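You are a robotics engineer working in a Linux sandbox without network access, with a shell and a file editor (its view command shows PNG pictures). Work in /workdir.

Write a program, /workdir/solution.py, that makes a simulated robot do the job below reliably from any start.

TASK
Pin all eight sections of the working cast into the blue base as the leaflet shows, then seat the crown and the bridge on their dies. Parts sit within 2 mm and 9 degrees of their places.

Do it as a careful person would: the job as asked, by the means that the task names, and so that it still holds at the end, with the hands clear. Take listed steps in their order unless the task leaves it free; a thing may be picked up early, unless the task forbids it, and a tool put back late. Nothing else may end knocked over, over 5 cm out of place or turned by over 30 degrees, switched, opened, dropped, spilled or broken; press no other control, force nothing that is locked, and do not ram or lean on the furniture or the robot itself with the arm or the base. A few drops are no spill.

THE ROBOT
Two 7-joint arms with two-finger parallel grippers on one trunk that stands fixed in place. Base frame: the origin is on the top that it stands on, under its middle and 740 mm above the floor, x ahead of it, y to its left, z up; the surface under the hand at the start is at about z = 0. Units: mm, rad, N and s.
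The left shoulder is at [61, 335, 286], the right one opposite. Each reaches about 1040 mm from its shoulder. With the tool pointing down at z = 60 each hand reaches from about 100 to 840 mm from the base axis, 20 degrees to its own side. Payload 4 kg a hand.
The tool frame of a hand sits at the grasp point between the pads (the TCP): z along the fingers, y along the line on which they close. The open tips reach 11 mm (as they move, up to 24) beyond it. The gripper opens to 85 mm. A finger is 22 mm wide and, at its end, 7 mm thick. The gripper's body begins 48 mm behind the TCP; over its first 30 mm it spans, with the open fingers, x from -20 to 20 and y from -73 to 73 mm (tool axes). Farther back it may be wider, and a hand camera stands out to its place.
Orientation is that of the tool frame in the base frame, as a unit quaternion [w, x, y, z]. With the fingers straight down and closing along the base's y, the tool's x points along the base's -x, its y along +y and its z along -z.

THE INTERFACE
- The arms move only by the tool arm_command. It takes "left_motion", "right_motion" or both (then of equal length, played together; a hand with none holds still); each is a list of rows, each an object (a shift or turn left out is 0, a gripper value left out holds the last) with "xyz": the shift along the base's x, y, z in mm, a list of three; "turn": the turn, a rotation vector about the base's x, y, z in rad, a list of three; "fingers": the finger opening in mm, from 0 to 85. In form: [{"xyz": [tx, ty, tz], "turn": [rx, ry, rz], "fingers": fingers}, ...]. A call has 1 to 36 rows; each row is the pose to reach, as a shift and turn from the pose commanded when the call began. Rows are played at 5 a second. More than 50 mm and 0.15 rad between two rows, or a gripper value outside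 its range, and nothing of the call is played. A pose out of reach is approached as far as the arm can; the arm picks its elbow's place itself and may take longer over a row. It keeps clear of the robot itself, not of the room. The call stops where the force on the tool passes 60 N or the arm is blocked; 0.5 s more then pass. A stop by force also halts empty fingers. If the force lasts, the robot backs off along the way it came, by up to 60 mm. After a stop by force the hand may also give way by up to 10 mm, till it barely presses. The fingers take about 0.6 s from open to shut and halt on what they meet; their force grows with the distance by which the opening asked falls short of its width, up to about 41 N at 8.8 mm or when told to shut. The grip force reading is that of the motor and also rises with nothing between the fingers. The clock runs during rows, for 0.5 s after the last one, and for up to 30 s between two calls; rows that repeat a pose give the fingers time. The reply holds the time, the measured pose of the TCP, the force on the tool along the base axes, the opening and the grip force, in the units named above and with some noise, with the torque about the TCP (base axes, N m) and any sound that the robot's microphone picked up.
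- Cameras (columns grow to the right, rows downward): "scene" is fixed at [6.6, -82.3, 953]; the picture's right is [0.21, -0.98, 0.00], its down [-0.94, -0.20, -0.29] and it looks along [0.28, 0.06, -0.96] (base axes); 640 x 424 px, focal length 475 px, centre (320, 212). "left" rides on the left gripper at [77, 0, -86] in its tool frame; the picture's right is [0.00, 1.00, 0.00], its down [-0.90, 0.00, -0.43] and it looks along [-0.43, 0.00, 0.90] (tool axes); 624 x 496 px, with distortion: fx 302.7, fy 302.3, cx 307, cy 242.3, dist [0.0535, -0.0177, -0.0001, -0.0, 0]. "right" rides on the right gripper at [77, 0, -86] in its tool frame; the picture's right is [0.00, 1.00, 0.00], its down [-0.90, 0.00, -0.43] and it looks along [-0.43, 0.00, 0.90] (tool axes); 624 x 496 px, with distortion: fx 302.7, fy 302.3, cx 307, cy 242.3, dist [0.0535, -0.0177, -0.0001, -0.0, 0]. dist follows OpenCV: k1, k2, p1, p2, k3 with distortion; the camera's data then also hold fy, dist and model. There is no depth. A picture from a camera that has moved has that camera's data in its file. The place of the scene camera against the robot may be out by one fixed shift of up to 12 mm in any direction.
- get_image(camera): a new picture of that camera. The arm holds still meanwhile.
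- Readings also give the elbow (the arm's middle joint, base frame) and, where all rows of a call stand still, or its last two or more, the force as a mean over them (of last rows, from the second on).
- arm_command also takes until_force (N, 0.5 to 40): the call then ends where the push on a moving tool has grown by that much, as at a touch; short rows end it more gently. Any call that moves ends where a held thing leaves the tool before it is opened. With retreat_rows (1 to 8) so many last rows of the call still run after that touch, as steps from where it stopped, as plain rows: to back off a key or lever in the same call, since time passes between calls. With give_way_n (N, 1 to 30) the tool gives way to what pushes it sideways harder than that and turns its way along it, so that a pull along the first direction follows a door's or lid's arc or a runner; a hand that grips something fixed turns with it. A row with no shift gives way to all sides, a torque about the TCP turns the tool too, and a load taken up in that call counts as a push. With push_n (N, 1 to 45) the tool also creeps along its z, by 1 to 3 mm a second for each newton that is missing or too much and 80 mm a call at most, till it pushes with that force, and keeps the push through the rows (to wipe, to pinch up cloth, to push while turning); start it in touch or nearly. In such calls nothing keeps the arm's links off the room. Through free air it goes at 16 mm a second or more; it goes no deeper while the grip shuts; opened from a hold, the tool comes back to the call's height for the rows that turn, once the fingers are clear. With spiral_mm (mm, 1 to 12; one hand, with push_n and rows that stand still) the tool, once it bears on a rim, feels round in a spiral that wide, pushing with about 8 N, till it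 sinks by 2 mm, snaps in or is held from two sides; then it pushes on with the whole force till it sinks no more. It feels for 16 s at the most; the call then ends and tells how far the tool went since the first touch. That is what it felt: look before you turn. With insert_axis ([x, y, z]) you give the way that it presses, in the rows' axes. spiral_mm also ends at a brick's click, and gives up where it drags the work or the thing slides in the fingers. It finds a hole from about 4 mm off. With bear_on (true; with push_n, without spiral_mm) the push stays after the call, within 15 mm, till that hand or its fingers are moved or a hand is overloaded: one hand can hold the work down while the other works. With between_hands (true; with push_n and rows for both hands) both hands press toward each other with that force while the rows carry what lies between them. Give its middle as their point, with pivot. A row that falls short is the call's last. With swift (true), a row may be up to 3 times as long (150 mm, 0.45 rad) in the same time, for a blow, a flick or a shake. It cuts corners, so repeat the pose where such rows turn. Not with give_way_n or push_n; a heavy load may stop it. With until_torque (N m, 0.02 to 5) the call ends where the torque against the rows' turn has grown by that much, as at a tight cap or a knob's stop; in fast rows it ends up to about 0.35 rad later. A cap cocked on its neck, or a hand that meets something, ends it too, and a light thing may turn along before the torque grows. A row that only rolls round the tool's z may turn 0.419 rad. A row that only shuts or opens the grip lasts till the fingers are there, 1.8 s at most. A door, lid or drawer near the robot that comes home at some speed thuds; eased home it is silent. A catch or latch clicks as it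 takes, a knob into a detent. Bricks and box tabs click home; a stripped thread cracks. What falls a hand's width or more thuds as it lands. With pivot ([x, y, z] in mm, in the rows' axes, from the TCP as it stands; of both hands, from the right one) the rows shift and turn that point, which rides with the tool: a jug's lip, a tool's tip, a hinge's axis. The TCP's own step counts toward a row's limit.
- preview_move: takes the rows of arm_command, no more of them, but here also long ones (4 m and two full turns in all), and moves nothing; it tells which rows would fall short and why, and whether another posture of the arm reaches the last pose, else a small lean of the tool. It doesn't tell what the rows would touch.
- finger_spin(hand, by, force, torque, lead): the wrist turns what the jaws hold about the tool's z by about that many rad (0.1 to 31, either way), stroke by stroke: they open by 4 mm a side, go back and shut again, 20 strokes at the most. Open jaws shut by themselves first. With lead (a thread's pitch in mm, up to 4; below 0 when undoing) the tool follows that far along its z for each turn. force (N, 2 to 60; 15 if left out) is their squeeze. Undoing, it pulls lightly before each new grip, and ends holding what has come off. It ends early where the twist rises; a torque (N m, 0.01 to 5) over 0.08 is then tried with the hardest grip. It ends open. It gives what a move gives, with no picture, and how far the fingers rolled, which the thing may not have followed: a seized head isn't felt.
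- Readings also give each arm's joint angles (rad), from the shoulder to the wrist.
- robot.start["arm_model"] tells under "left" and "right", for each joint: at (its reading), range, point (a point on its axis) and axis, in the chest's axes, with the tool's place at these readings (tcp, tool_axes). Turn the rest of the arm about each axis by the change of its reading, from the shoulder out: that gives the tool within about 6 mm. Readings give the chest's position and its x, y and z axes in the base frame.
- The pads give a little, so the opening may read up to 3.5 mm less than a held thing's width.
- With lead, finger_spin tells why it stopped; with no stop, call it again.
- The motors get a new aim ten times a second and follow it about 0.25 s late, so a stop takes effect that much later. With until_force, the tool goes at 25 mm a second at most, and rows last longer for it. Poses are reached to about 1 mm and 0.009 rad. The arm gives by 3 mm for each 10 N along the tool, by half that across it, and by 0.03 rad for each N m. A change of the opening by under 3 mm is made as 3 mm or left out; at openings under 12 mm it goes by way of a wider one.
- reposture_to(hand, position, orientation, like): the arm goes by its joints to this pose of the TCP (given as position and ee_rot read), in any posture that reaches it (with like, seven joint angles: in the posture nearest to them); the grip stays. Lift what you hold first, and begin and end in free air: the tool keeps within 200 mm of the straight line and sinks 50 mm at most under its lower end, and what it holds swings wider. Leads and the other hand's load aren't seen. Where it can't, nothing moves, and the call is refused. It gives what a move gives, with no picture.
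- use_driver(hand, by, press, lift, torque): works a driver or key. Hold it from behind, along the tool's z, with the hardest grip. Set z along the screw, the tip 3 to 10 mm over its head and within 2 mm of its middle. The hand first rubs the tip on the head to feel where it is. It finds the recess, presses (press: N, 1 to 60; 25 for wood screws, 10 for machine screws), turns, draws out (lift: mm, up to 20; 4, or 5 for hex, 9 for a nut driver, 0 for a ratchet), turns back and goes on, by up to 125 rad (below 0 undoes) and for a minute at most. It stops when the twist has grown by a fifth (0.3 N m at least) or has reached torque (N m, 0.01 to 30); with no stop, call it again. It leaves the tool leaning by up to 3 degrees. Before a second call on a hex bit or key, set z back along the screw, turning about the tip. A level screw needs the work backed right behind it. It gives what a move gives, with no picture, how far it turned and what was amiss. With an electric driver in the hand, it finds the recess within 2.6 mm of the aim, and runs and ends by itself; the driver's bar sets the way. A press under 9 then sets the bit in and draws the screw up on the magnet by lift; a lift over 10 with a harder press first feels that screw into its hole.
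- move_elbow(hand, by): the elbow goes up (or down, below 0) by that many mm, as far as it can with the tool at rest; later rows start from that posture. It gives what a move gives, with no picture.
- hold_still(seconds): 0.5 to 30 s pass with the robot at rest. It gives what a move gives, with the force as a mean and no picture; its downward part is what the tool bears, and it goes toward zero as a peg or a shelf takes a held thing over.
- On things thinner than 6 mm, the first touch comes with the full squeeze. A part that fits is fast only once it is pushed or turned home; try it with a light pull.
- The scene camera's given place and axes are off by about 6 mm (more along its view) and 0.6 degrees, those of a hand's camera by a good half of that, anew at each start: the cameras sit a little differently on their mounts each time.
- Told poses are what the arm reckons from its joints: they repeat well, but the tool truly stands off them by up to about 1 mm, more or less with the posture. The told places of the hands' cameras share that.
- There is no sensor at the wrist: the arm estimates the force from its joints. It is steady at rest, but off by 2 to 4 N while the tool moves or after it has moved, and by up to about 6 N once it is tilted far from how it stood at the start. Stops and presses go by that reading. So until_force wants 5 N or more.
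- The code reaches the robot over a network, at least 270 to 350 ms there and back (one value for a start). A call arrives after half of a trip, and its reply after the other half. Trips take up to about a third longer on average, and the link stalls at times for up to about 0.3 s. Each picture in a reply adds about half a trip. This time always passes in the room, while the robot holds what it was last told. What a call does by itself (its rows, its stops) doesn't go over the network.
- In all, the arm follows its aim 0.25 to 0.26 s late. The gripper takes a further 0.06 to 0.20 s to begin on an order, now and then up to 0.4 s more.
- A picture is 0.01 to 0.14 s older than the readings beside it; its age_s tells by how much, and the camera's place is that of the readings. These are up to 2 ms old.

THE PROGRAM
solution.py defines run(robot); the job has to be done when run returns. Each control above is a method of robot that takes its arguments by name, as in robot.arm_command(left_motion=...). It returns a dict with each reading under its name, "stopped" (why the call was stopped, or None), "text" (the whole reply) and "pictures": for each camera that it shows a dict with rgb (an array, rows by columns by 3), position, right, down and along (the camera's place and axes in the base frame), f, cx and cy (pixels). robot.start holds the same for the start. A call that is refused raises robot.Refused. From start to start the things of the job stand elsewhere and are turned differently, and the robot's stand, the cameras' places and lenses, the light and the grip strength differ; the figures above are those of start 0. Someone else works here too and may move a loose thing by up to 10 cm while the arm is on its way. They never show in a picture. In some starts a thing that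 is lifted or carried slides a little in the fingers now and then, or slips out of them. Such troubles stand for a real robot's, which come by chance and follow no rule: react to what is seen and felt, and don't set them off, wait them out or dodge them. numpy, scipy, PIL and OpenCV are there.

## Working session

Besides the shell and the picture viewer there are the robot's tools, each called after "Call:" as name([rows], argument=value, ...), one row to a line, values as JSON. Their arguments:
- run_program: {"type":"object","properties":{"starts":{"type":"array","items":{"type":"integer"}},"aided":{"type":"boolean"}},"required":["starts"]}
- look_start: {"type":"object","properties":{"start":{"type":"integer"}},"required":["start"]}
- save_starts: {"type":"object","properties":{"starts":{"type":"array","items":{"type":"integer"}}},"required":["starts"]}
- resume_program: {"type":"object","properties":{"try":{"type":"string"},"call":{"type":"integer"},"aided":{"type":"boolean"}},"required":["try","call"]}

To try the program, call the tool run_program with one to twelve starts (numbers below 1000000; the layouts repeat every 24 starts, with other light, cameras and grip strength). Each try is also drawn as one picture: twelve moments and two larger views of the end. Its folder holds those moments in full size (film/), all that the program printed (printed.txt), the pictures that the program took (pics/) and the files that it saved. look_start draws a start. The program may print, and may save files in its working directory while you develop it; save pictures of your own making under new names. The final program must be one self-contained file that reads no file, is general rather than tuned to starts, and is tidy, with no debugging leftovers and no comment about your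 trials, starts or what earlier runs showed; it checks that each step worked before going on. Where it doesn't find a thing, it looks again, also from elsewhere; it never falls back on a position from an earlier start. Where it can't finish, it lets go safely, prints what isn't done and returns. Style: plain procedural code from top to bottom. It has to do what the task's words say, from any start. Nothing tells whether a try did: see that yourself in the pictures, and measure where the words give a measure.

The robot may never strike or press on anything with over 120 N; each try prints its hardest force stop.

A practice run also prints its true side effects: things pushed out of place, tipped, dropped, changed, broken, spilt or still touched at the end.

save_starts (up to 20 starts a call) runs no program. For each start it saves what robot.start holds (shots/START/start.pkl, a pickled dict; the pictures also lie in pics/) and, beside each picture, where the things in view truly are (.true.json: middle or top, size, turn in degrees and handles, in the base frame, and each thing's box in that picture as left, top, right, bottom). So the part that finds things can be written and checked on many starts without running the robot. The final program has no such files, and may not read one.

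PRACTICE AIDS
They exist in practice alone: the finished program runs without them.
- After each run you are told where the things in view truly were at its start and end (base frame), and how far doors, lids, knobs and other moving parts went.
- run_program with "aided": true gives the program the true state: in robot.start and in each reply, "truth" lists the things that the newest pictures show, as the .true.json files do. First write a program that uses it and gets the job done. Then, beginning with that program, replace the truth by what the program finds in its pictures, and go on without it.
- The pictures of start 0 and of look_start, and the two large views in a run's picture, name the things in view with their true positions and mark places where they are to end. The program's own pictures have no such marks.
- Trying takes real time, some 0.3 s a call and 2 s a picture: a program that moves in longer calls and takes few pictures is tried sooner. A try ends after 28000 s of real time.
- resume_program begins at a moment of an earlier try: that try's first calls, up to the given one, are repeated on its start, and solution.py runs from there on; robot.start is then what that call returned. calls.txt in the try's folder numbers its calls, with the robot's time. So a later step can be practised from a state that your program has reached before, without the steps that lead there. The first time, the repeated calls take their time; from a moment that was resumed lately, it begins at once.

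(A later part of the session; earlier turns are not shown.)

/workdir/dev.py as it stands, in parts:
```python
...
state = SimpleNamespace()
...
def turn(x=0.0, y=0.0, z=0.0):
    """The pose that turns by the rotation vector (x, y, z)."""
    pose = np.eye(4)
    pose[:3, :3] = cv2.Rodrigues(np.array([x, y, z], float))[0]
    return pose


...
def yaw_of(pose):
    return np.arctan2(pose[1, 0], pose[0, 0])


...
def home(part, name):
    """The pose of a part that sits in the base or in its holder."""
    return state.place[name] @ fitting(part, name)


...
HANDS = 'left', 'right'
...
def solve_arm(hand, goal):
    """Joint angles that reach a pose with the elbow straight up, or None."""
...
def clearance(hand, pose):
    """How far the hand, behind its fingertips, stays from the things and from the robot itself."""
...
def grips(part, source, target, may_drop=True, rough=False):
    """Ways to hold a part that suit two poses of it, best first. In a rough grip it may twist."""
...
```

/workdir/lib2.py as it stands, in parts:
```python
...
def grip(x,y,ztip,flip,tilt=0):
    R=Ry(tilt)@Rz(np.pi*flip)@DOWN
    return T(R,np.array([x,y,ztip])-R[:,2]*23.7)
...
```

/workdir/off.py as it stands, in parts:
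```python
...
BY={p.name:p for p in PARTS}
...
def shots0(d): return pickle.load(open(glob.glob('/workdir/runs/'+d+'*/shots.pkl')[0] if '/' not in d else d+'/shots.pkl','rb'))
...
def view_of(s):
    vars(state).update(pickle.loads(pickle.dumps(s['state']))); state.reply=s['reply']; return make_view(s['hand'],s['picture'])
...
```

Call:
run_program(starts=[40,41,42,43,44,45,46,47,48,49,50,51], aided=true)

```text
start 40: the program ran to its end; ended at 1711 s after 762 calls; force stops 0; side effects: none; picture: runs/028_start40/film.png
truly, at the start (base frame, mm): green-tipped die middle [85.0, -145.0, 23.0], turned -71.0 degrees; incisor section middle [99.0, -196.0, 26.0], turned -71.0 degrees; single molar section middle [119.0, -244.0, 24.0], turned -71.0 degrees; blue-tipped die middle [138.0, -151.0, 23.0], turned -71.0 degrees; metal crown middle [157.0, -207.0, 32.0], turned -71.0 degrees; zirconia bridge middle [310.0, -313.0, 32.0], turned -13.0 degrees; toothless section middle [360.0, -324.0, 20.0], turned -13.0 degrees; three-tooth section middle [411.0, -336.0, 26.0], turned -13.0 degrees; red-tipped die middle [341.0, -271.0, 23.0], turned -13.0 degrees; two-molar section middle [400.0, -284.0, 24.0], turned -13.0 degrees; leaflet middle [367.0, -19.0, 133.0], turned -48.0 degrees; die holder middle [365.0, -301.0, 17.0], turned -13.0 degrees; die hardener bottle middle [708.0, -197.0, 55.0], turned -51.0 degrees
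truly, at the end (base frame, mm): green-tipped die middle [270.0, -197.0, 67.0], turned 35.0 degrees; incisor section middle [230.0, -200.0, 70.0], turned -37.0 degrees; single molar section middle [235.0, -145.0, 68.0], turned -131.0 degrees; blue-tipped die middle [253.0, -205.0, 67.0], turned 17.0 degrees; metal crown middle [227.0, -155.0, 82.0], turned -126.0 degrees; zirconia bridge middle [263.0, -201.0, 82.0], turned 25.0 degrees; toothless section middle [261.0, -202.0, 64.0], turned 27.0 degrees; three-tooth section middle [219.0, -172.0, 70.0], turned -105.0 degrees; red-tipped die middle [227.0, -155.0, 67.0], turned -126.0 degrees; two-molar section middle [283.0, -186.0, 68.0], turned 41.0 degrees
All sections, the bridge and the crown are seated.

start 41: the program ran to its end; ended at 750 s after 352 calls; force stops 0; side effects: none; picture: runs/028_start41/film.png
truly, at the start (base frame, mm): green-tipped die middle [111.0, 102.0, 23.0], turned -92.0 degrees; incisor section middle [106.0, 49.0, 26.0], turned -92.0 degrees; single molar section middle [107.0, -2.0, 24.0], turned -92.0 degrees; blue-tipped die middle [158.0, 78.0, 23.0], turned -92.0 degrees; metal crown middle [156.0, 18.0, 32.0], turned -92.0 degrees; zirconia bridge middle [162.0, -194.0, 32.0], turned -101.0 degrees; toothless section middle [152.0, -244.0, 20.0], turned -101.0 degrees; three-tooth section middle [142.0, -295.0, 26.0], turned -101.0 degrees; red-tipped die middle [205.0, -224.0, 23.0], turned -101.0 degrees; two-molar section middle [193.0, -282.0, 24.0], turned -101.0 degrees; leaflet middle [465.0, -47.0, 133.0], turned -105.0 degrees; die hardener bottle middle [562.0, -440.0, 55.0], turned -96.0 degrees; dowel pins box middle [542.0,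 -570.0, 25.0], turned -87.0 degrees; die holder middle [176.0, -249.0, 17.0], turned -101.0 degrees
truly, at the end (base frame, mm): green-tipped die middle [252.0, -130.0, 67.0], turned -10.0 degrees; incisor section middle [221.0, -104.0, 70.0], turned -82.0 degrees; single molar section middle [263.0, -69.0, 68.0], turned -177.0 degrees; blue-tipped die middle [234.0, -124.0, 67.0], turned -29.0 degrees; metal crown middle [251.0, -70.0, 82.0], turned -171.0 degrees; zirconia bridge middle [244.0, -127.0, 82.0], turned -20.0 degrees; toothless section middle [242.0, -128.0, 64.0], turned -18.0 degrees; three-tooth section middle [234.0, -76.0, 70.0], turned -150.0 degrees; red-tipped die middle [251.0, -70.0, 67.0], turned -171.0 degrees; two-molar section middle [269.0, -132.0, 68.0], turned -2.0 degrees
All sections, the bridge and the crown are seated.

start 42: the program ran to its end; ended at 970 s after 443 calls; force stops 0; side effects: none; picture: runs/028_start42/film.png
truly, at the start (base frame, mm): incisor section middle [245.0, 423.0, 26.0], turned -76.0 degrees; single molar section middle [261.0, 373.0, 24.0], turned -76.0 degrees; blue-tipped die middle [287.0, 465.0, 23.0], turned -76.0 degrees; metal crown middle [302.0, 406.0, 32.0], turned -76.0 degrees; zirconia bridge middle [220.0, 112.0, 32.0], turned -120.0 degrees; toothless section middle [194.0, 68.0, 20.0], turned -120.0 degrees; three-tooth section middle [168.0, 23.0, 26.0], turned -120.0 degrees; red-tipped die middle [251.0, 70.0, 23.0], turned -120.0 degrees; two-molar section middle [220.0, 18.0, 24.0], turned -120.0 degrees; leaflet middle [477.0, 187.0, 133.0], turned -81.0 degrees; die holder middle [271.0, 430.0, 17.0], turned -76.0 degrees; die holder middle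 [215.0, 56.0, 17.0], turned -120.0 degrees; die hardener bottle middle [562.0, -140.0, 55.0], turned -96.0 degrees
truly, at the end (base frame, mm): green-tipped die middle [252.0, 170.0, 67.0], turned -10.0 degrees; incisor section middle [221.0, 196.0, 70.0], turned -83.0 degrees; single molar section middle [263.0, 231.0, 68.0], turned -177.0 degrees; blue-tipped die middle [234.0, 176.0, 67.0], turned -29.0 degrees; metal crown middle [252.0, 230.0, 82.0], turned -171.0 degrees; zirconia bridge middle [244.0, 173.0, 82.0], turned -21.0 degrees; toothless section middle [242.0, 172.0, 64.0], turned -18.0 degrees; three-tooth section middle [234.0, 223.0, 70.0], turned -150.0 degrees; red-tipped die middle [252.0, 230.0, 67.0], turned -171.0 degrees; two-molar section middle [269.0, 168.0, 68.0], turned -4.0 degrees; die holder middle [271.0, 471.0, 17.0], turned -77.0 degrees
All sections, the bridge and the crown are seated.

start 43: the program ran to its end; ended at 713 s after 352 calls; force stops 0; side effects: none; picture: runs/028_start43/film.png
truly, at the start (base frame, mm): green-tipped die middle [186.0, 64.0, 23.0], turned -129.0 degrees; incisor section middle [151.0, 25.0, 26.0], turned -129.0 degrees; single molar section middle [121.0, -17.0, 24.0], turned -129.0 degrees; zirconia bridge middle [134.0, -173.0, 32.0], turned -60.0 degrees; three-tooth section middle [185.0, -262.0, 26.0], turned -60.0 degrees; two-molar section middle [215.0, -219.0, 24.0], turned -60.0 degrees; leaflet middle [491.0, 9.0, 133.0], turned -93.0 degrees; die hardener bottle middle [562.0, -440.0, 55.0], turned -96.0 degrees; dowel pins box middle [542.0, -570.0, 25.0], turned -87.0 degrees; die holder middle [180.0, -205.0, 17.0], turned -60.0 degrees
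truly, at the end (base frame, mm): green-tipped die middle [252.0, -130.0, 67.0], turned -10.0 degrees; incisor section middle [221.0, -104.0, 70.0], turned -82.0 degrees; single molar section middle [263.0, -69.0, 68.0], turned -177.0 degrees; blue-tipped die middle [234.0, -124.0, 67.0], turned -29.0 degrees; metal crown middle [251.0, -71.0, 82.0], turned -170.0 degrees; zirconia bridge middle [244.0, -128.0, 82.0], turned -20.0 degrees; toothless section middle [242.0, -128.0, 64.0], turned -18.0 degrees; three-tooth section middle [234.0, -77.0, 70.0], turned -150.0 degrees; red-tipped die middle [252.0, -70.0, 67.0], turned -171.0 degrees; two-molar section middle [269.0, -132.0, 68.0], turned -4.0 degrees
All sections, the bridge and the crown are seated.

start 44: the program ran to its end; ended at 867 s after 403 calls; force stops 0; side effects: none; picture: runs/028_start44/film.png
truly, at the start (base frame, mm): green-tipped die middle [239.0, 416.0, 23.0], turned -73.0 degrees; incisor section middle [252.0, 366.0, 26.0], turned -73.0 degrees; single molar section middle [269.0, 317.0, 24.0], turned -73.0 degrees; blue-tipped die middle [292.0, 409.0, 23.0], turned -73.0 degrees; metal crown middle [309.0, 352.0, 32.0], turned -73.0 degrees; zirconia bridge middle [148.0, 65.0, 32.0], turned -94.0 degrees; toothless section middle [144.0, 15.0, 20.0], turned -94.0 degrees; three-tooth section middle [140.0, -38.0, 26.0], turned -94.0 degrees; red-tipped die middle [194.0, 41.0, 23.0], turned -94.0 degrees; two-molar section middle [190.0, -19.0, 24.0], turned -94.0 degrees; leaflet middle [484.0, 153.0, 133.0], turned -85.0 degrees; die holder middle [277.0, 373.0, 17.0], turned -73.0 degrees; die hardener bottle middle [562.0, -140.0, 55.0],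 turned -96.0 degrees; die holder middle [168.0, 13.0, 17.0], turned -94.0 degrees
truly, at the end (base frame, mm): green-tipped die middle [251.0, 170.0, 67.0], turned -10.0 degrees; incisor section middle [221.0, 196.0, 70.0], turned -83.0 degrees; single molar section middle [263.0, 231.0, 68.0], turned -176.0 degrees; blue-tipped die middle [234.0, 176.0, 67.0], turned -29.0 degrees; metal crown middle [251.0, 230.0, 82.0], turned -170.0 degrees; zirconia bridge middle [243.0, 173.0, 82.0], turned -20.0 degrees; toothless section middle [242.0, 172.0, 64.0], turned -18.0 degrees; three-tooth section middle [234.0, 224.0, 70.0], turned -150.0 degrees; red-tipped die middle [251.0, 230.0, 67.0], turned -170.0 degrees; two-molar section middle [269.0, 168.0, 68.0], turned -3.0 degrees
All sections, the bridge and the crown are seated.

start 45: the program ran to its end; ended at 709 s after 340 calls; force stops 0; side effects: none; picture: runs/028_start45/film.png
truly, at the start (base frame, mm): green-tipped die middle [113.0, 45.0, 23.0], turned -97.0 degrees; incisor section middle [104.0, -7.0, 26.0], turned -97.0 degrees; single molar section middle [100.0, -59.0, 24.0], turned -97.0 degrees; blue-tipped die middle [158.0, 17.0, 23.0], turned -97.0 degrees; zirconia bridge middle [282.0, -308.0, 32.0], turned -115.0 degrees; toothless section middle [260.0, -355.0, 20.0], turned -115.0 degrees; three-tooth section middle [238.0, -402.0, 26.0], turned -115.0 degrees; red-tipped die middle [316.0, -348.0, 23.0], turned -115.0 degrees; two-molar section middle [291.0, -402.0, 24.0], turned -115.0 degrees; leaflet middle [468.0, -200.0, 133.0], turned -90.0 degrees; die hardener bottle middle [562.0, -540.0, 55.0], turned -96.0 degrees; dowel pins box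 middle [542.0, -670.0, 25.0], turned -87.0 degrees; die holder middle [282.0, -365.0, 17.0], turned -115.0 degrees
truly, at the end (base frame, mm): green-tipped die middle [252.0, -230.0, 67.0], turned -10.0 degrees; incisor section middle [221.0, -204.0, 70.0], turned -83.0 degrees; single molar section middle [263.0, -169.0, 68.0], turned -176.0 degrees; blue-tipped die middle [234.0, -224.0, 67.0], turned -28.0 degrees; metal crown middle [251.0, -170.0, 82.0], turned -170.0 degrees; zirconia bridge middle [244.0, -228.0, 82.0], turned -20.0 degrees; toothless section middle [242.0, -228.0, 64.0], turned -19.0 degrees; three-tooth section middle [234.0, -177.0, 70.0], turned -150.0 degrees; red-tipped die middle [251.0, -170.0, 67.0], turned -170.0 degrees; two-molar section middle [269.0, -232.0, 68.0], turned -4.0 degrees; dowel pins box middle [542.0, -670.0, 25.0], turned -87.0 degrees
All sections, the bridge and the crown are seated.

start 46: the program ran to its end; ended at 791 s after 373 calls; force stops 0; side effects: none; picture: runs/028_start46/film.png
truly, at the start (base frame, mm): green-tipped die middle [301.0, 449.0, 23.0], turned -121.0 degrees; incisor section middle [272.0, 405.0, 26.0], turned -121.0 degrees; single molar section middle [248.0, 359.0, 24.0], turned -121.0 degrees; blue-tipped die middle [331.0, 405.0, 23.0], turned -121.0 degrees; metal crown middle [300.0, 354.0, 32.0], turned -121.0 degrees; zirconia bridge middle [125.0, 99.0, 32.0], turned -90.0 degrees; toothless section middle [124.0, 48.0, 20.0], turned -90.0 degrees; three-tooth section middle [124.0, -4.0, 26.0], turned -90.0 degrees; red-tipped die middle [173.0, 78.0, 23.0], turned -90.0 degrees; two-molar section middle [172.0, 18.0, 24.0], turned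 -90.0 degrees; leaflet middle [510.0, 144.0, 133.0], turned -89.0 degrees; die holder middle [295.0, 392.0, 17.0], turned -121.0 degrees; die hardener bottle middle [562.0, -140.0, 55.0], turned -96.0 degrees; die holder middle [149.0, 48.0, 17.0], turned -90.0 degrees
truly, at the end (base frame, mm): green-tipped die middle [252.0, 170.0, 67.0], turned -10.0 degrees; incisor section middle [221.0, 196.0, 70.0], turned -82.0 degrees; single molar section middle [263.0, 231.0, 68.0], turned -175.0 degrees; blue-tipped die middle [234.0, 176.0, 67.0], turned -28.0 degrees; metal crown middle [252.0, 230.0, 82.0], turned -171.0 degrees; zirconia bridge middle [244.0, 173.0, 82.0], turned -20.0 degrees; toothless section middle [242.0, 172.0, 64.0], turned -19.0 degrees; three-tooth section middle [234.0, 224.0, 70.0], turned -150.0 degrees; red-tipped die middle [252.0, 230.0, 67.0], turned -171.0 degrees; two-molar section middle [269.0, 168.0, 68.0], turned -3.0 degrees
All sections, the bridge and the crown are seated.

start 47: the program ran to its end; ended at 930 s after 404 calls; force stops 0; side effects: none; picture: runs/028_start47/film.png
truly, at the start (base frame, mm): green-tipped die middle [18.0, -121.0, 23.0], turned -37.0 degrees; incisor section middle [58.0, -155.0, 26.0], turned -37.0 degrees; single molar section middle [101.0, -184.0, 24.0], turned -37.0 degrees; blue-tipped die middle [64.0, -96.0, 23.0], turned -37.0 degrees; metal crown middle [112.0, -132.0, 32.0], turned -37.0 degrees; zirconia bridge middle [353.0, -320.0, 32.0], turned -53.0 degrees; toothless section middle [384.0, -361.0, 20.0], turned -53.0 degrees; three-tooth section middle [416.0, -403.0, 26.0], turned -53.0 degrees; red-tipped die middle [404.0, -308.0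, 23.0], turned -53.0 degrees; two-molar section middle [440.0, -356.0, 24.0], turned -53.0 degrees; leaflet middle [381.0, 7.0, 133.0], turned -37.0 degrees; die hardener bottle middle [708.0, -197.0, 55.0], turned -51.0 degrees; die holder middle [403.0, -346.0, 17.0], turned -53.0 degrees
truly, at the end (base frame, mm): green-tipped die middle [270.0, -197.0, 67.0], turned 35.0 degrees; incisor section middle [230.0, -200.0, 70.0], turned -37.0 degrees; single molar section middle [235.0, -145.0, 68.0], turned -131.0 degrees; blue-tipped die middle [253.0, -205.0, 67.0], turned 16.0 degrees; metal crown middle [227.0, -155.0, 82.0], turned -125.0 degrees; zirconia bridge middle [263.0, -200.0, 82.0], turned 24.0 degrees; toothless section middle [261.0, -202.0, 64.0], turned 27.0 degrees; three-tooth section middle [219.0, -172.0, 70.0], turned -105.0 degrees; red-tipped die middle [227.0, -155.0, 67.0], turned -125.0 degrees; two-molar section middle [283.0, -186.0, 68.0], turned 41.0 degrees
All sections, the bridge and the crown are seated.

start 48: the program ran to its end; ended at 909 s after 418 calls; force stops 0; side effects: none; picture: runs/028_start48/film.png
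truly, at the start (base frame, mm): green-tipped die middle [195.0, 184.0, 23.0], turned -97.0 degrees; incisor section middle [186.0, 132.0, 26.0], turned -97.0 degrees; single molar section middle [183.0, 80.0, 24.0], turned -97.0 degrees; blue-tipped die middle [240.0, 156.0, 23.0], turned -97.0 degrees; zirconia bridge middle [246.0, -199.0, 32.0], turned -80.0 degrees; toothless section middle [254.0, -249.0, 20.0], turned -80.0 degrees; three-tooth section middle [263.0, -300.0, 26.0], turned -80.0 degrees; red-tipped die middle [296.0, -211.0, 23.0], turned -80.0 degrees; two-molar section middle [306.0, -270.0, 24.0], turned -80.0 degrees; leaflet middle [489.0, -43.0, 133.0], turned -87.0 degrees; die hardener bottle middle [562.0, -440.0, 55.0], turned -96.0 degrees; die holder middle [278.0, -245.0, 17.0], turned -80.0 degrees; dowel pins box middle [542.0, -570.0, 25.0], turned -87.0 degrees; die holder middle [213.0, 129.0, 17.0], turned -97.0 degrees
truly, at the end (base frame, mm): green-tipped die middle [251.0, -130.0, 67.0], turned -10.0 degrees; incisor section middle [221.0, -104.0, 70.0], turned -83.0 degrees; single molar section middle [263.0, -69.0, 68.0], turned -175.0 degrees; blue-tipped die middle [234.0, -124.0, 67.0], turned -29.0 degrees; metal crown middle [251.0, -70.0, 82.0], turned -171.0 degrees; zirconia bridge middle [244.0, -127.0, 82.0], turned -20.0 degrees; toothless section middle [242.0, -128.0, 64.0], turned -18.0 degrees; three-tooth section middle [234.0, -77.0, 70.0], turned -150.0 degrees; red-tipped die middle [251.0, -70.0, 67.0], turned -171.0 degrees; two-molar section middle [269.0, -132.0, 68.0], turned -4.0 degrees
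All sections, the bridge and the crown are seated.

start 49: the program ran to its end; ended at 1066 s after 442 calls; force stops 0; side effects: none; picture: runs/028_start49/film.png
truly, at the start (base frame, mm): green-tipped die middle [185.0, 392.0, 23.0], turned -54.0 degrees; incisor section middle [213.0, 348.0, 26.0], turned -54.0 degrees; single molar section middle [246.0, 308.0, 24.0], turned -54.0 degrees; blue-tipped die middle [237.0, 403.0, 23.0], turned -54.0 degrees; metal crown middle [272.0, 354.0, 32.0], turned -54.0 degrees; zirconia bridge middle [105.0, 54.0, 32.0], turned -96.0 degrees; toothless section middle [99.0, 3.0, 20.0], turned -96.0 degrees; three-tooth section middle [94.0, -49.0, 26.0], turned -96.0 degrees; red-tipped die middle [150.0, 28.0, 23.0], turned -96.0 degrees; two-molar section middle [144.0, -32.0, 24.0], turned -96.0 degrees; leaflet middle [495.0, 172.0, 133.0], turned -94.0 degrees; die hardener bottle middle [562.0, -140.0, 55.0], turned -96.0 degrees; die holder middle [123.0, 1.0, 17.0], turned -96.0 degrees; die holder middle [235.0, 365.0, 17.0], turned -54.0 degrees; dowel pins box middle [542.0, -270.0, 25.0], turned -87.0 degrees
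truly, at the end (base frame, mm): green-tipped die middle [251.0, 170.0, 67.0], turned -10.0 degrees; incisor section middle [221.0, 196.0, 70.0], turned -83.0 degrees; single molar section middle [263.0, 231.0, 68.0], turned -175.0 degrees; blue-tipped die middle [234.0, 176.0, 67.0], turned -28.0 degrees; metal crown middle [252.0, 230.0, 82.0], turned -170.0 degrees; zirconia bridge middle [244.0, 173.0, 82.0], turned -20.0 degrees; toothless section middle [242.0, 172.0, 64.0], turned -19.0 degrees; three-tooth section middle [234.0, 224.0, 70.0], turned -150.0 degrees; red-tipped die middle [252.0, 230.0, 67.0], turned -170.0 degrees; two-molar section middle [269.0, 169.0, 68.0], turned -3.0 degrees
All sections, the bridge and the crown are seated.

start 50: the program ran to its end; ended at 794 s after 368 calls; force stops 0; side effects: none; picture: runs/028_start50/film.png
truly, at the start (base frame, mm): green-tipped die middle [140.0, -73.0, 23.0], turned -115.0 degrees; incisor section middle [115.0, -119.0, 26.0], turned -115.0 degrees; single molar section middle [95.0, -167.0, 24.0], turned -115.0 degrees; blue-tipped die middle [174.0, -114.0, 23.0], turned -115.0 degrees; metal crown middle [148.0, -168.0, 32.0], turned -115.0 degrees; zirconia bridge middle [194.0, -345.0, 32.0], turned -91.0 degrees; toothless section middle [192.0, -396.0, 20.0], turned -91.0 degrees; three-tooth section middle [191.0, -448.0, 26.0], turned -91.0 degrees; red-tipped die middle [241.0, -367.0, 23.0], turned -91.0 degrees; two-molar section middle [240.0, -427.0, 24.0], turned -91.0 degrees; die hardener bottle middle [562.0, -540.0, 55.0], turned -96.0 degrees; leaflet middle [435.0, -204.0, 133.0], turned -80.0 degrees; die holder middle [217.0, -396.0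, 17.0], turned -91.0 degrees; dowel pins box middle [542.0, -670.0, 25.0], turned -87.0 degrees
truly, at the end (base frame, mm): green-tipped die middle [252.0, -230.0, 67.0], turned -10.0 degrees; incisor section middle [221.0, -204.0, 70.0], turned -82.0 degrees; single molar section middle [263.0, -169.0, 68.0], turned -176.0 degrees; blue-tipped die middle [234.0, -224.0, 67.0], turned -29.0 degrees; metal crown middle [251.0, -170.0, 82.0], turned -170.0 degrees; zirconia bridge middle [244.0, -227.0, 82.0], turned -21.0 degrees; toothless section middle [242.0, -228.0, 64.0], turned -18.0 degrees; three-tooth section middle [234.0, -177.0, 70.0], turned -150.0 degrees; red-tipped die middle [251.0, -170.0, 67.0], turned -170.0 degrees; two-molar section middle [269.0, -232.0, 68.0], turned -4.0 degrees; dowel pins box middle [542.0, -670.0, 25.0], turned -87.0 degrees
All sections, the bridge and the crown are seated.

start 51: the program ran to its end; ended at 711 s after 323 calls; force stops 0; side effects: none; picture: runs/028_start51/film.png
truly, at the start (base frame, mm): green-tipped die middle [190.0, 129.0, 23.0], turned -119.0 degrees; incisor section middle [163.0, 84.0, 26.0], turned -119.0 degrees; single molar section middle [140.0, 38.0, 24.0], turned -119.0 degrees; blue-tipped die middle [222.0, 87.0, 23.0], turned -119.0 degrees; zirconia bridge middle [156.0, -306.0, 32.0], turned -95.0 degrees; toothless section middle [151.0, -357.0, 20.0], turned -95.0 degrees; three-tooth section middle [145.0, -409.0, 26.0], turned -95.0 degrees; red-tipped die middle [201.0, -332.0, 23.0], turned -95.0 degrees; two-molar section middle [195.0, -391.0, 24.0], turned -95.0 degrees; die hardener bottle middle [512.0, -490.0, 55.0], turned -96.0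 degrees; dowel pins box middle [492.0, -620.0, 25.0], turned -87.0 degrees; leaflet middle [393.0, -213.0, 133.0], turned -91.0 degrees; die holder middle [175.0, -359.0, 17.0], turned -95.0 degrees
truly, at the end (base frame, mm): green-tipped die middle [201.0, -180.0, 67.0], turned -10.0 degrees; incisor section middle [171.0, -154.0, 70.0], turned -82.0 degrees; single molar section middle [213.0, -119.0, 68.0], turned -176.0 degrees; blue-tipped die middle [184.0, -174.0, 67.0], turned -29.0 degrees; metal crown middle [202.0, -121.0, 82.0], turned -170.0 degrees; zirconia bridge middle [192.0, -309.0, 32.0], turned -91.0 degrees; toothless section middle [191.0, -360.0, 20.0], turned -91.0 degrees; three-tooth section middle [184.0, -126.0, 70.0], turned -150.0 degrees; red-tipped die middle [201.0, -120.0, 67.0], turned -170.0 degrees; two-molar section middle [219.0, -182.0, 68.0], turned -2.0 degrees; dowel pins box middle [492.0, -620.0, 25.0], turned -87.0 degrees; die hardener bottle middle [512.0, -490.0, 55.0], turned -96.0 degrees
Not seated: toothless section, bridge
```

```bash
cd /workdir && python summ.py 028
```

```text
40  <HAUL left holder [-0. 43.] -0.25 incisor section> <HAUL left holder [-0. 43.] -0.25 incisor section>l |two:l 0.4 |sin:l -0.9 S(0.57,0.47) |thr:l -1.1 |inc:l 0.4 |blu:l 0.6 |too:r 5.4 |gre:l 15.3 5.3 S(0.42,0.32) |red:ll 14.0 14.0 felt[-0.6-0.5] 5.5 S(0.38,0.3) |end:. 0.03..... -0.09 <LOOSE 0.3 False> <LOOSE 0.3 False> <LOOSE 0.3 False> <LOOSE 0.3 False> <LOOSE 0.3 False> <LOOSE 0.3 False> <LOOSE 0.3 False> <LOOSE 0.3 False> |bri:r 0.1 |cro:r H(7.4,-4.8,21°) felt[2.32.5] 0.9 S(0.37,0.33) |end: -0.03 <LOOSE 0.3 False> <LOOSE 0.3 False> <LOOSE 0.3 False> <LOOSE 0.3 False>. 1710.8 135
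41  <HAUL right holder [43. 0.] 0.0 two-molar section>l |two:l -0.1 |sin:l 0.1 |thr:l 0.3 |inc:l 0.3 |blu:l -0.0 |too:l 5.6 |gre:l 4.7 |red:l 4.9 |end:........ |bri:l -0.2 |cro:l felt[0.-0.2] -0.0 |end:.. 750.2 110
42  <HAUL left holder [ 0. 43.] -0.0 incisor section>l |two:l 0.3 |sin:l H(-1.8,0.0,-3°) felt[0.50.4] 10.9 H(-2.3,-0.1,-3°) felt[0.30.4] -0.0 |thr:r -0.3 |inc:r -0.0 S(0.56,0.34) |blu:l 0.2 |too:l 4.9 |gre:l 4.7 |red:l 5.8 S(0.74,0.35) |end:........ |bri:l 0.1 |cro:l -0.9 S(0.51,0.32) |end:.. 970.0 185
43  |two:l 0.2 |sin:l -0.1 S(0.76,0.41) |thr:l 0.4 |inc:l 0.2 |blu:l 0.1 |too:l felt[-0.1-0.1] 5.2 |gre:l 4.9 |red:l 4.7 |end:........ |bri:l H(-1.1,-0.1,-3°) 0.6 |cro:l -0.1 |end:.. 713.3 71
44  <HAUL left holder [-30.41 -30.41] 0.0 incisor section>l |two:l -0.1 |sin:r LOC(0,0;0.45) 0.1 |thr:r H(2.2,-0.0,-3°) felt[3.83.9] -0.2 |inc:r 0.3 |blu:r 0.9 |too:r 5.0 |gre:r H(-1.2,-0.0,0°) felt[-0.3-0.3] 5.5 S(0.58,0.49) |red:r 4.7 |end:........ |bri:r 0.2 |cro:r 0.1 |end:. 0.01 867.1 161
45  |two:l 0.1 |sin:l -0.2 |thr:l 0.2 |inc:ll 4.7 |blu:l 0.0 |too:l 4.8 |gre:l 4.2 |red:l 5.4 |end:........ |bri:l 0.1 |cro:l 0.0 |end:.. 709.0 70
46  |two:l 0.0 |sin:r H(-1.2,-0.1,-2°) -0.1 |thr:r 0.0 |inc:r H(-1.4,-0.0,-0°) felt[-0.6-0.7] 0.7 |blu:l 0.4 |too:l 4.7 |gre:l 4.8 |red:r 4.5 |end:........ |bri:r 0.2 |cro:r 0.0 S(0.5,0.29) |end:.. 790.7 74
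47  |two:r 0.0 |sin:ll 0.0 |thr:r -0.3 |inc:l -0.1 |blu:ll 0.1 |too:r 5.3 |gre:l 4.9 |red:l 5.6 |end:....... -0.01 |bri:l -0.4 S(0.6,0.3) |cro:l -0.1 |end: 0.02. 929.4 71
48  |two:l 0.1 |sin:l felt[-0.1-0.1] 1.0 |thr:l -0.1 |inc:r H(1.3,-0.0,0°) felt[2.52.3] 14.6 H(0.6,0.0,-7°) felt[2.32.6] SLIP 2.8 |blu:r -0.5 |too:l 4.9 |gre:r 14.4 5.5 S(0.63,0.42) |red:r 4.8 |end:........ |bri:l 0.0 |cro:l H(-1.6,-0.2,-3°) 0.6 |end:.. 908.6 73
49  <HAUL left holder [43. 0.] 0.0 incisor section>r |two:r 0.1 |sin:r felt[0.20.2] 0.1 |thr:r -0.1 |inc:r H(1.4,0.0,-0°) felt[1.41.2] 0.4 |blu:l 0.1 |too:lrllrl <HAUL right holder [30.41 30.41] 0.0 toothless section>ll 5.2 |gre:r 2.8 |red:r H(-1.0,0.0,0°) felt[-0.1-0.2] 4.5 |end:........ |bri:r -0.2 |cro:r 0.2 |end:.. 1066.3 287
50  <HAUL right holder [30.41 30.41] 0.0 two-molar section>l |two:l 0.2 |sin:l 0.1 |thr:l 0.6 |inc:l -0.2 |blu:l H(1.3,-0.4,-2°) felt[1.41.5] -0.4 |too:l 4.4 |gre:l 3.4 |red:l 4.1 S(0.66,0.3) |end:........ |bri:l 0.1 |cro:l 0.3 |end:.. 793.5 181
51  <HAUL right holder [43. -0.] 0.0 two-molar section>l LOC(11,-1;0.83) |two:l -0.2 |sin:l 0.0 |thr:l -0.2 |inc:l 0.0 |blu:l -0.1 |too: <RELAY 40 False [5.78 inf inf inf inf]> <RELAY inf ( ([333., 160., 4.]),  ([-1. , -0.1, 0. ])) [5.78 > <RELAY inf ( ([335., 155., 4.]),  ([-1. , -0.1, 0. ])) [5.78 > |gre:l 4.5 |red:l 4.6 |end:..... <RELAY 40 False [5.78 inf inf inf inf]> <RELAY inf ( ([333., 160., 4.]),  ([-1. , -0.1, 0. ])) [5.78 > <RELAY inf ( ([335., 155., 4.]),  ([-1. , -0.1, 0. ])) [5.78 >.. |cro:l 0.2 |end:. 711.3 150
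```

```bash
cd /workdir && cat lg.py; python lg.py 028_start51 tooth . 230 | head -60; grep -n "HAUL\|survey" runs/028_start51/log.txt | cut -c1-300
```

```text
import sys,re,glob
d,a=sys.argv[1],sys.argv[2]
L=open(glob.glob('/workdir/runs/'+d+'/log.txt')[0]).read().split('\n')
i=next(n for n,l in enumerate(L) if '===== '+a in l); j=next((n for n,l in enumerate(L) if n>i and '=====' in l),len(L))
pat=sys.argv[3] if len(sys.argv)>3 else r'^(?!.*(preview ok|    mv|    pic| base \[))'
for l in L[i:j]:
    if re.search(pat,l): print(l[:int(sys.argv[4]) if len(sys.argv)>4 else 140])
 452.3 ===== toothless section
 452.3 RELAY 40 False [5.78  inf  inf  inf  inf]
 452.3 RELAY inf (array([333., 160.,   4.]), array([-1. , -0.1,  0. ])) [5.78  inf  inf  inf  inf]
 452.3 RELAY inf (array([335., 155.,   4.]), array([-1. , -0.1,  0. ])) [5.78  inf  inf  inf  inf]
12:  26.7 survey {'base': (0.61, array([ 202., -145.]), -92), 'leaflet': (0.76, array([ 298., -208.]), -92), 'right holder': (0.72, array([ 176., -348.]), -94), 'left holder': (0.64, array([186.,  74.]), -119)}
61: 153.1 HAUL right holder [43. -0.] 0.0 two-molar section
```

View /workdir/runs/028_start51/film.png

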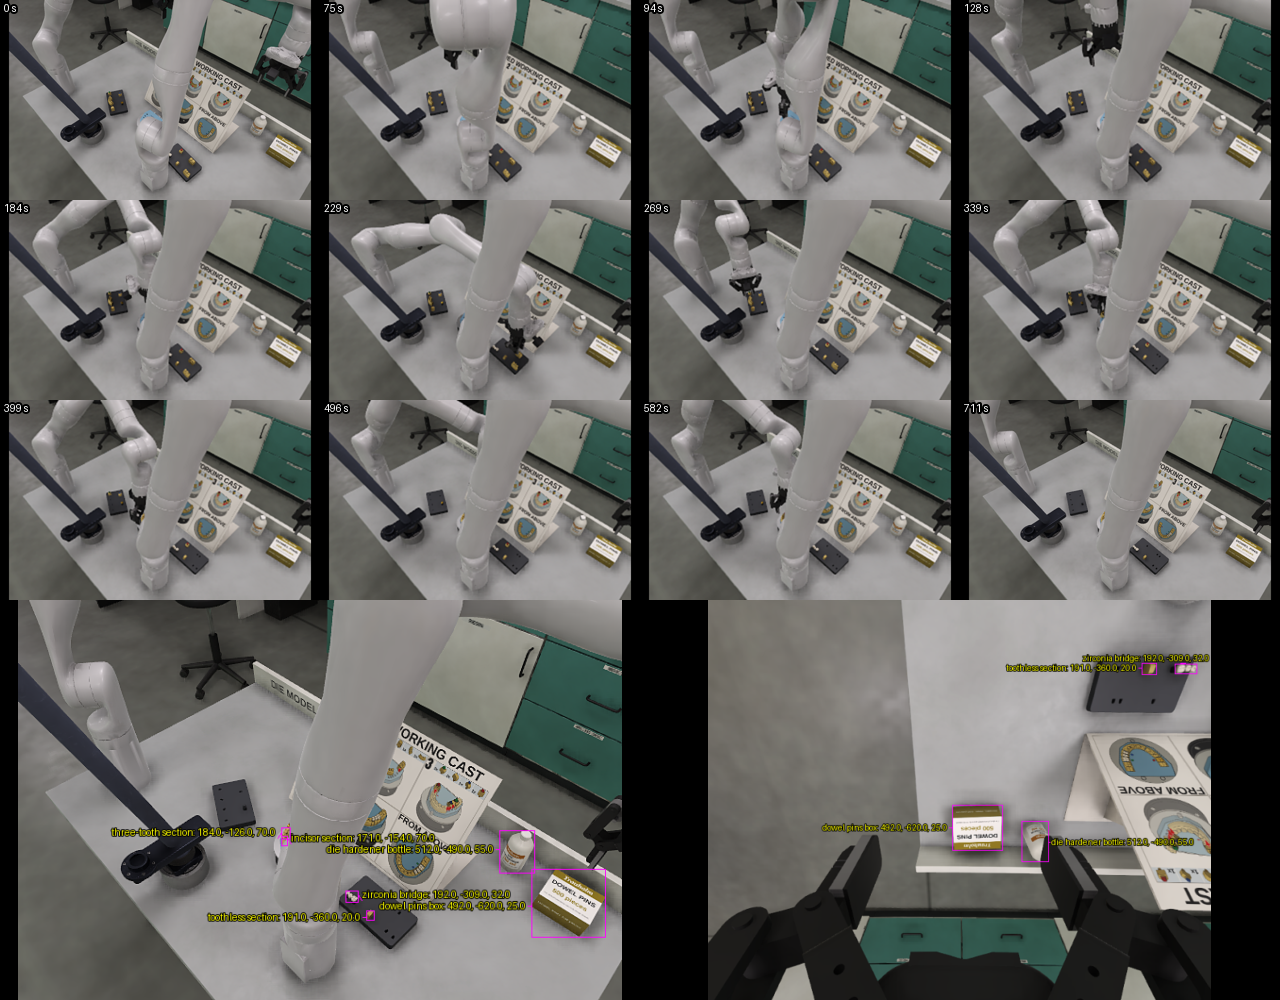

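```bash
cd /workdir && cat off.py; sed -n 55,90p runs/028_start51/log.txt | cut -c1-200; grep -n "preview" runs/028_start51/log.txt | grep -v "preview ok" | cut -c1-250
```

```text
from dev import *
import glob
KEY={'two-molar section':'two-molar','single molar section':'single molar','three-tooth section':'three-tooth','incisor section':'incisor','blue die':'blue-tipped','toothless section':'toothless','green die':'green-tipped','red die':'red-tipped','bridge':'bridge','crown':'crown'}
BY={p.name:p for p in PARTS}
def tr(s,name): return next((t for t in s['truth'] or [] if KEY[name] in t['name']),None)
def shots0(d): return pickle.load(open(glob.glob('/workdir/runs/'+d+'*/shots.pkl')[0] if '/' not in d else d+'/shots.pkl','rb'))
def shots(d):
    A=shots0(d)
    if 'mount' in A[0]['state']: return A
    M={};D={}
    for hand in HANDS:
        T=[];C=[]
        for s in A:
            if s['hand']==hand: state.reply=s['reply']; T.append(tool(hand)); C.append(camera_pose(s['picture']))
        if not T: continue
        X=np.array([np.c_[t[:3,:3],np.eye(3)] for t in T]); Y=np.array([(c-t)[:3,3] for t,c in zip(T,C)])-X[:,:,:3]@[76.8,0,-86]
        x=np.linalg.lstsq(np.vstack([X.reshape(-1,6),np.eye(6)[:3]*2]),np.r_[Y.ravel(),0,0,0],rcond=None)[0]
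        M[hand]=shift(*(x[:3]+[76.8,0,-86])); M[hand][:3,:3]=Rotation.from_matrix([t[:3,:3].T@c[:3,:3] for t,c in zip(T,C)]).mean().as_matrix(); D[hand]=x[3:]
    for s in A:
        s['state']['mount']=M
        for h in s['state'].get('base',{}): s['state']['base'][h]=shift(*-D[h])@s['state']['base'][h]
    return A
def view_of(s):
    vars(state).update(pickle.loads(pickle.dumps(s['state']))); state.reply=s['reply']; return make_view(s['hand'],s['picture'])
def overlay(v,items,box=None,k=3,tag=''):
    im=cv2.resize(v.rgb.astype(np.uint8),None,fx=k,fy=k,interpolation=cv2.INTER_CUBIC)
    for pts,col in items:
        for q in project(v,pts) if len(pts) else []: cv2.circle(im,tuple(((q+.5)*k-.5).round().astype(int).tolist()),1 if k>2 else 0,col,-1)
    if box is not None:
        im=cv2.copyMakeBorder(im,600,600,600,600,cv2.BORDER_CONSTANT); x0,y0=int(box[0]*k)+600,int(box[2]*k)+600
        im=im[y0:y0+round((box[3]-box[2])*k),x0:x0+round((box[1]-box[0])*k)]
    im=np.ascontiguousarray(im[::-1,::-1]); cv2.putText(im,tag,(3,14),0,.45,(255,0,0),1); return im
def tile(t,cols,out='/workdir/v/a.png'):
    t=list(t)
    while len(t)%cols: t.append(t[0]*0)
    cv2.imwrite(out,np.vstack([np.hstack(t[i:i+cols]) for i in range(0,len(t),cols)])[:,:,::-1])
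def six(p): return np.r_[p[:3,3],np.degrees(rotation_vector(p))]
 147.1     pic 12
 147.1 preview ok
 151.9     mv l [ 203.  -150.1  135.9] [-0.4  0.1 -0.1] F [0.0, 0.3, 0.3] gap 85.2 0.1  
 153.1     mv l [ 203.  -150.1  136.1] [-0.4  0.1  0.1] F [0.1, 0.5, 0.4] gap 85.2 0.1  
 153.1     pic 13
 153.1 calibration left (array([-3.3 ,  3.51, -1.73,  0.  , -0.  ,  0.  ]), array([ 203.49, -150.07,   61.99]), np.float64(-90.17231596771785), np.float64(0.05179790068174839))
 153.1 HAUL right holder [43. -0.] 0.0 two-molar section
 153.1 plan 1.92 left [ 0.14  0.   -0.99] [-3.15  0.02 27.2 ] 14.7 0.0
 153.1 preview ok
 188.9     mv l [ 198.1 -372.2  145.2] [-0.5 -0.1  0.3] F [0.2, -1.1, -0.9] gap 85.2 0.0  
 190.1     mv l [ 198.2 -372.1  145. ] [-0.2  0.1  0. ] F [0.1, -1.1, -0.8] gap 70.5 0.0  
 190.1     pic 14
 190.1 locate right holder [10.78 -0.72  0.01] -1.11 0.32 0.83
 192.8     mv l [ 198.2 -372.1  145. ] [-0.2  0.1  0. ] F [0.4, -1.2, -1.0] gap 22.5 0.0  
 194.0     mv l [ 196.9 -383.4  139.7] [ 0.3 -0.1 -0.3] F [0.3, -0.3, 0.2] gap 22.5 0.0  
 197.2     mv l [ 196.5 -383.8   80.7] [-0.1 -0.5 -0.2] F [0.0, -0.1, 0.4] gap 22.5 0.1  
 197.2     pic 15
 197.2 locate right holder [ 0.23 -0.19  0.01] 0.15 0.78 0.79
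 199.4     mv l [ 196.5 -384.1   75.8] [ 0.2  0.  -0.1] F [-0.3, 0.6, 0.4] gap 22.5 0.1  
 201.7     mv l [ 195.9 -388.4   45.1] [-0.   0.  -0.1] F [-0.4, 0.1, 0.9] gap 22.5 0.0  
 203.1     mv l [ 196.2 -388.3   45.3] [0.3 0.1 0.1] F [-0.3, 0.3, 0.2] gap 16.5 0.2  
 204.6     mv l [ 196.2 -388.3   45.2] [ 0.3  0.1 -0. ] F [0.0, 0.3, 0.3] gap 14.4 18.8  
 207.8     mv l [ 238.9 -388.    45.7] [-0.   0.4  0.5] F [-3.8, -0.2, 0.1] gap 14.4 18.6  
 209.5     mv l [ 238.8 -388.5   45.4] [-0.1 -0.2  0. ] F [-1.5, 0.0, -0.4] gap 15.9 0.1  
 211.2     mv l [ 238.8 -388.5   45.5] [-0.1 -0.2  0.1] F [-1.6, 0.1, -0.1] gap 20.1 0.1  
 212.8     mv l [ 239.6 -382.5   84.7] [ 0.1  0.2 -0.3] F [0.0, 0.0, -0.4] gap 20.1 0.0  
 214.2     mv l [ 239.5 -383.2  135.1] [-0.  -0.6  0.2] F [0.0, 0.2, -1.5] gap 20.1 0.1  
 214.2     pic 16
 214.2 locate right holder [ 1.61 -1.88  0.  ] 4.0 0.73 0.73
 214.2 ===== two-molar section
 214.2 plan 1.5 left [ 0.14  0.   -0.99] [-3.15  0.02 27.2 ] 14.7 0.0
 214.2 preview ok
 218.5     mv l [ 238.8 -383.2  144.5] [-0.2  0.1 -0.4] F [0.7, -0.7, -0.6] gap 20.1 0.0  
 220.1     mv l [ 239.  -383.3  144.6] [ 0.1 -0.1 -0.1] F [0.2, -0.6, -0.6] gap 69.9 0.0  
 220.1     pic 17
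 220.1 locate right holder [ 0.05 -0.06  0.  ] 0.25 0.78 0.77
14:  59.4 preview right hand would fall short: row 7 (row 7: joint 6, 7 at its end (1 is at the shoulder); short by 2.0 mm and 0.157 rad; another posture of the arm reaches the last pose)
271: 452.3 preview left hand would fall short: row 18, 19, 20 (row 18: joint 6, 7 at its end (1 is at the shoulder); short by 11.0 mm and 1.326 rad; another posture of the arm reaches the last pose)
344: 558.9 preview left hand would fall short: row 7, 8 (row 7: joint 6, 7 at its end (1 is at the shoulder); short by 0.0 mm and 0.471 rad; another posture of the arm reaches the last pose)
387: 595.6 preview left hand would fall short: row 7, 8, 9, 16, 17, 18, 19 (row 7: joint 6, 7 at its end (1 is at the shoulder); short by 4.0 mm and 1.169 rad; another posture of the arm reaches the last pose)
```

```bash
cd /workdir && cat > t40.py <<'E'
from off import *
import sys
S=shots0(sys.argv[1]); part=BY[sys.argv[2]]
s=next(s for s in S if sum(w=='base' for w in s['state']['where'].values())>=int(sys.argv[3]))
view_of(s); state.refused={h:[] for h in HANDS}; state.busy='left'
print({k:(v[:3,3].round(),round(np.degrees(yaw_of(v)))) for k,v in state.place.items()})
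src,tg=home(part,part.holder),home(part,'base')
H=grips(part,src,tg)
for h in H:
    o=f'{h.cost:.2f} z{h.grip[:3,2].round(2)} w{h.width:.1f} d{h.drop:.1f}'
    for hand in HANDS:
        for f in 0,np.pi:
            g=h.grip@turn(z=f)
            o+=f' | {hand[0]} '
            for p in src,tg:
                j=solve_arm(hand,p@g); L=state.limits[hand]
                sp=None if j is None else np.minimum(j-L[:,0],L[:,1]-j)
                o+=f'c{clearance(hand,p@g):.0f} '+('--' if j is None else f'j{sp.argmin()}:{sp.min():.2f}')+' '
    print(o)
E
python t40.py 028_start51 "toothless section" 5
```

```text
{'base': (array([ 204., -150.,   62.]), -90), 'leaflet': (array([ 298., -208.,    0.]), -92), 'right holder': (array([ 215., -361.,    0.]), -91), 'left holder': (array([187.,  72.,   0.]), -118)}
1.91 z[ 0.  0. -1.] w14.7 d5.6 | l c16 j6:0.12 c19 j6:0.89  | l c16 j3:0.52 c19 j3:1.01  | r c16 j3:-0.31 c19 j3:-0.04  | r c16 j3:-0.31 c19 j3:-0.04 
2.31 z[-0.14 -0.   -0.99] w14.7 d2.8 | l c19 -- c18 j6:0.75  | l c19 -- c18 j5:1.01  | r c19 j3:-0.26 c18 j3:0.02  | r c19 j3:-0.26 c18 j3:0.02 
2.46 z[ 0.14  0.   -0.99] w14.7 d5.6 | l c14 j6:0.15 c18 j3:0.91  | l c14 j3:0.88 c18 j3:0.91  | r c14 j3:-0.32 c18 j3:-0.08  | r c14 j3:-0.32 c18 j3:-0.08 
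2.72 z[-0.28 -0.   -0.96] w14.7 d2.8 | l c21 -- c16 j6:0.65  | l c21 -- c16 j5:0.86  | r c21 j3:-0.18 c16 j3:0.09  | r c21 j3:-0.18 c16 j3:0.09 
2.84 z[ 0.28  0.   -0.96] w14.7 d5.6 | l c13 j6:0.22 c16 j3:0.83  | l c13 j3:1.12 c16 j3:0.83  | r c13 j3:-0.30 c16 j3:-0.10  | r c13 j3:-0.30 c16 j3:-0.10 
3.19 z[-0.41 -0.   -0.91] w14.7 d2.8 | l c23 -- c14 j6:0.59  | l c23 -- c14 j5:0.70  | r c23 j3:-0.10 c14 j3:0.16  | r c23 j3:-0.10 c14 j3:0.16 
3.22 z[ 0.41  0.   -0.91] w14.7 d5.6 | l c12 j6:0.36 c13 j3:0.76  | l c12 j3:1.18 c13 j3:0.76  | r c12 j3:-0.24 c13 j3:-0.09  | r c12 j3:-0.24 c13 j3:-0.09 
3.45 z[-0.53 -0.   -0.85] w14.7 d2.8 | l c25 -- c12 j5:0.54  | l c25 -- c9 j5:0.54  | r c25 j6:-0.03 c12 j6:0.17  | r c25 j3:-0.02 c9 j3:0.23 
3.64 z[ 0.53  0.   -0.85] w14.7 d5.6 | l c12 j6:0.83 c9 j3:0.70  | l c12 j3:1.01 c9 j3:0.70  | r c12 j3:-0.16 c9 j3:-0.07  | r c12 j3:-0.16 c9 j3:-0.07 
3.87 z[-0.64 -0.   -0.77] w14.7 d2.8 | l c27 -- c-1 j5:0.38  | l c27 -- c-9 j5:0.38  | r c27 j6:-0.05 c-1 j6:0.11  | r c27 j3:0.08 c-9 j3:0.31 
4.04 z[ 0.64  0.   -0.77] w14.7 d5.6 | l c4 j6:0.76 c4 j3:0.66  | l c12 j3:0.87 c4 j3:0.66  | r c4 j3:-0.07 c4 j3:-0.03  | r c12 j3:-0.07 c4 j6:-0.07 
4.37 z[ 0.74  0.   -0.67] w14.7 d2.8 | l c-11 j6:0.23 c-1 j3:0.64  | l c12 j3:0.76 c-1 j6:0.51  | r c-11 j3:0.02 c-1 j3:0.02  | r c12 j3:0.02 c-1 j6:-0.02 
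4.45 z[-0.74 -0.   -0.67] w14.7 d5.6 | l c24 -- c-35 j5:0.21  | l c23 -- c-35 j5:0.21  | r c24 j6:-0.05 c-35 j6:0.07  | r c23 j3:0.18 c-35 j3:0.39 
4.83 z[ 0.83  0.   -0.56] w14.7 d5.6 | l c-28 j6:0.06 c-7 j3:0.63  | l c8 j3:0.68 c-7 j6:0.34  | r c-28 j3:0.13 c-7 j3:0.09  | r c8 j6:0.08 c-7 j6:0.03 
5.02 z[-0.83 -0.   -0.56] w14.7 d8.4 | l c19 -- c-71 j5:0.03  | l c3 -- c-71 j5:0.03  | r c19 j6:-0.05 c-71 j6:0.04  | r c3 j3:0.28 c-71 j3:0.48 
5.62 z[ 0.9   0.   -0.44] w14.7 d8.4 | l c-31 j6:-0.01 c-12 j3:0.64  | l c-11 j3:0.64 c-12 j6:0.22  | r c-31 j3:0.22 c-12 j3:0.16  | r c-11 j6:0.06 c-12 j6:0.06 
5.70 z[-0.    0.14 -0.99] w8.5 d8.4 | l c-61 j3:0.63 c11 j5:0.92  | l c-44 j3:0.63 c18 j6:0.41  | r c-61 -- c11 j3:-0.19  | r c-14 -- c18 j3:-0.19 
5.75 z[-0.9  -0.   -0.44] w14.7 d8.4 | l c15 -- c-109 j5:-0.16  | l c-16 -- c-109 j5:-0.16  | r c15 j6:-0.05 c-109 j6:0.01  | r c-16 j3:0.37 c-109 j3:0.55 
6.30 z[-0.    0.28 -0.96] w8.5 d8.4 | l c-84 j3:0.67 c-6 j5:0.72  | l c-84 j3:0.67 c3 j6:0.36  | r c-77 -- c-6 j3:-0.32  | r c-44 -- c21 j3:-0.32 
6.31 z[ 0.  0. -1.] w8.3 d8.4 | l c-38 j3:0.56 c20 j3:1.05  | l c-2 j3:0.56 c20 j6:0.49  | r c-38 j3:-0.34 c20 j3:-0.06  | r c-2 j3:-0.34 c20 j3:-0.06 
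6.81 z[-0.    0.74 -0.67] w8.3 d8.4 | l c-60 j3:0.63 c-27 --  | l c-72 j3:0.63 c-26 --  | r c-60 j3:-0.41 c-27 --  | r c-72 j3:-0.41 c-26 -- 
6.81 z[-0.    0.41 -0.91] w8.5 d8.4 | l c-74 j3:0.69 c-32 j5:0.50  | l c-69 j3:0.69 c-32 j6:0.34  | r c-74 -- c-19 j3:-0.46  | r c-69 -- c3 j3:-0.46 
6.87 z[-0.    0.9  -0.44] w8.5 d8.4 | l c-47 j3:0.46 c-24 --  | l c-65 j3:0.46 c-24 --  | r c-47 j3:-0.12 c-24 j3:-0.31  | r c-65 j3:-0.12 c-24 j3:-0.31 
6.89 z[-0.    0.83 -0.56] w8.5 d8.4 | l c-54 j3:0.56 c-27 --  | l c-77 j3:0.56 c-27 --  | r c-54 j3:-0.26 c-27 j3:-0.45  | r c-77 j3:-0.26 c-27 j3:-0.45 
7.01 z[-0.    0.53 -0.85] w8.3 d8.4 | l c-70 j3:0.69 c-43 j5:0.27  | l c-70 j3:0.69 c-43 j5:0.27  | r c-70 -- c-28 --  | r c-70 -- c-15 -- 
7.35 z[-0.    0.64 -0.77] w8.3 d8.4 | l c-71 j3:0.67 c-32 j5:0.01  | l c-71 j3:0.67 c-28 j5:0.01  | r c-71 -- c-32 --  | r c-71 -- c-24 -- 
```

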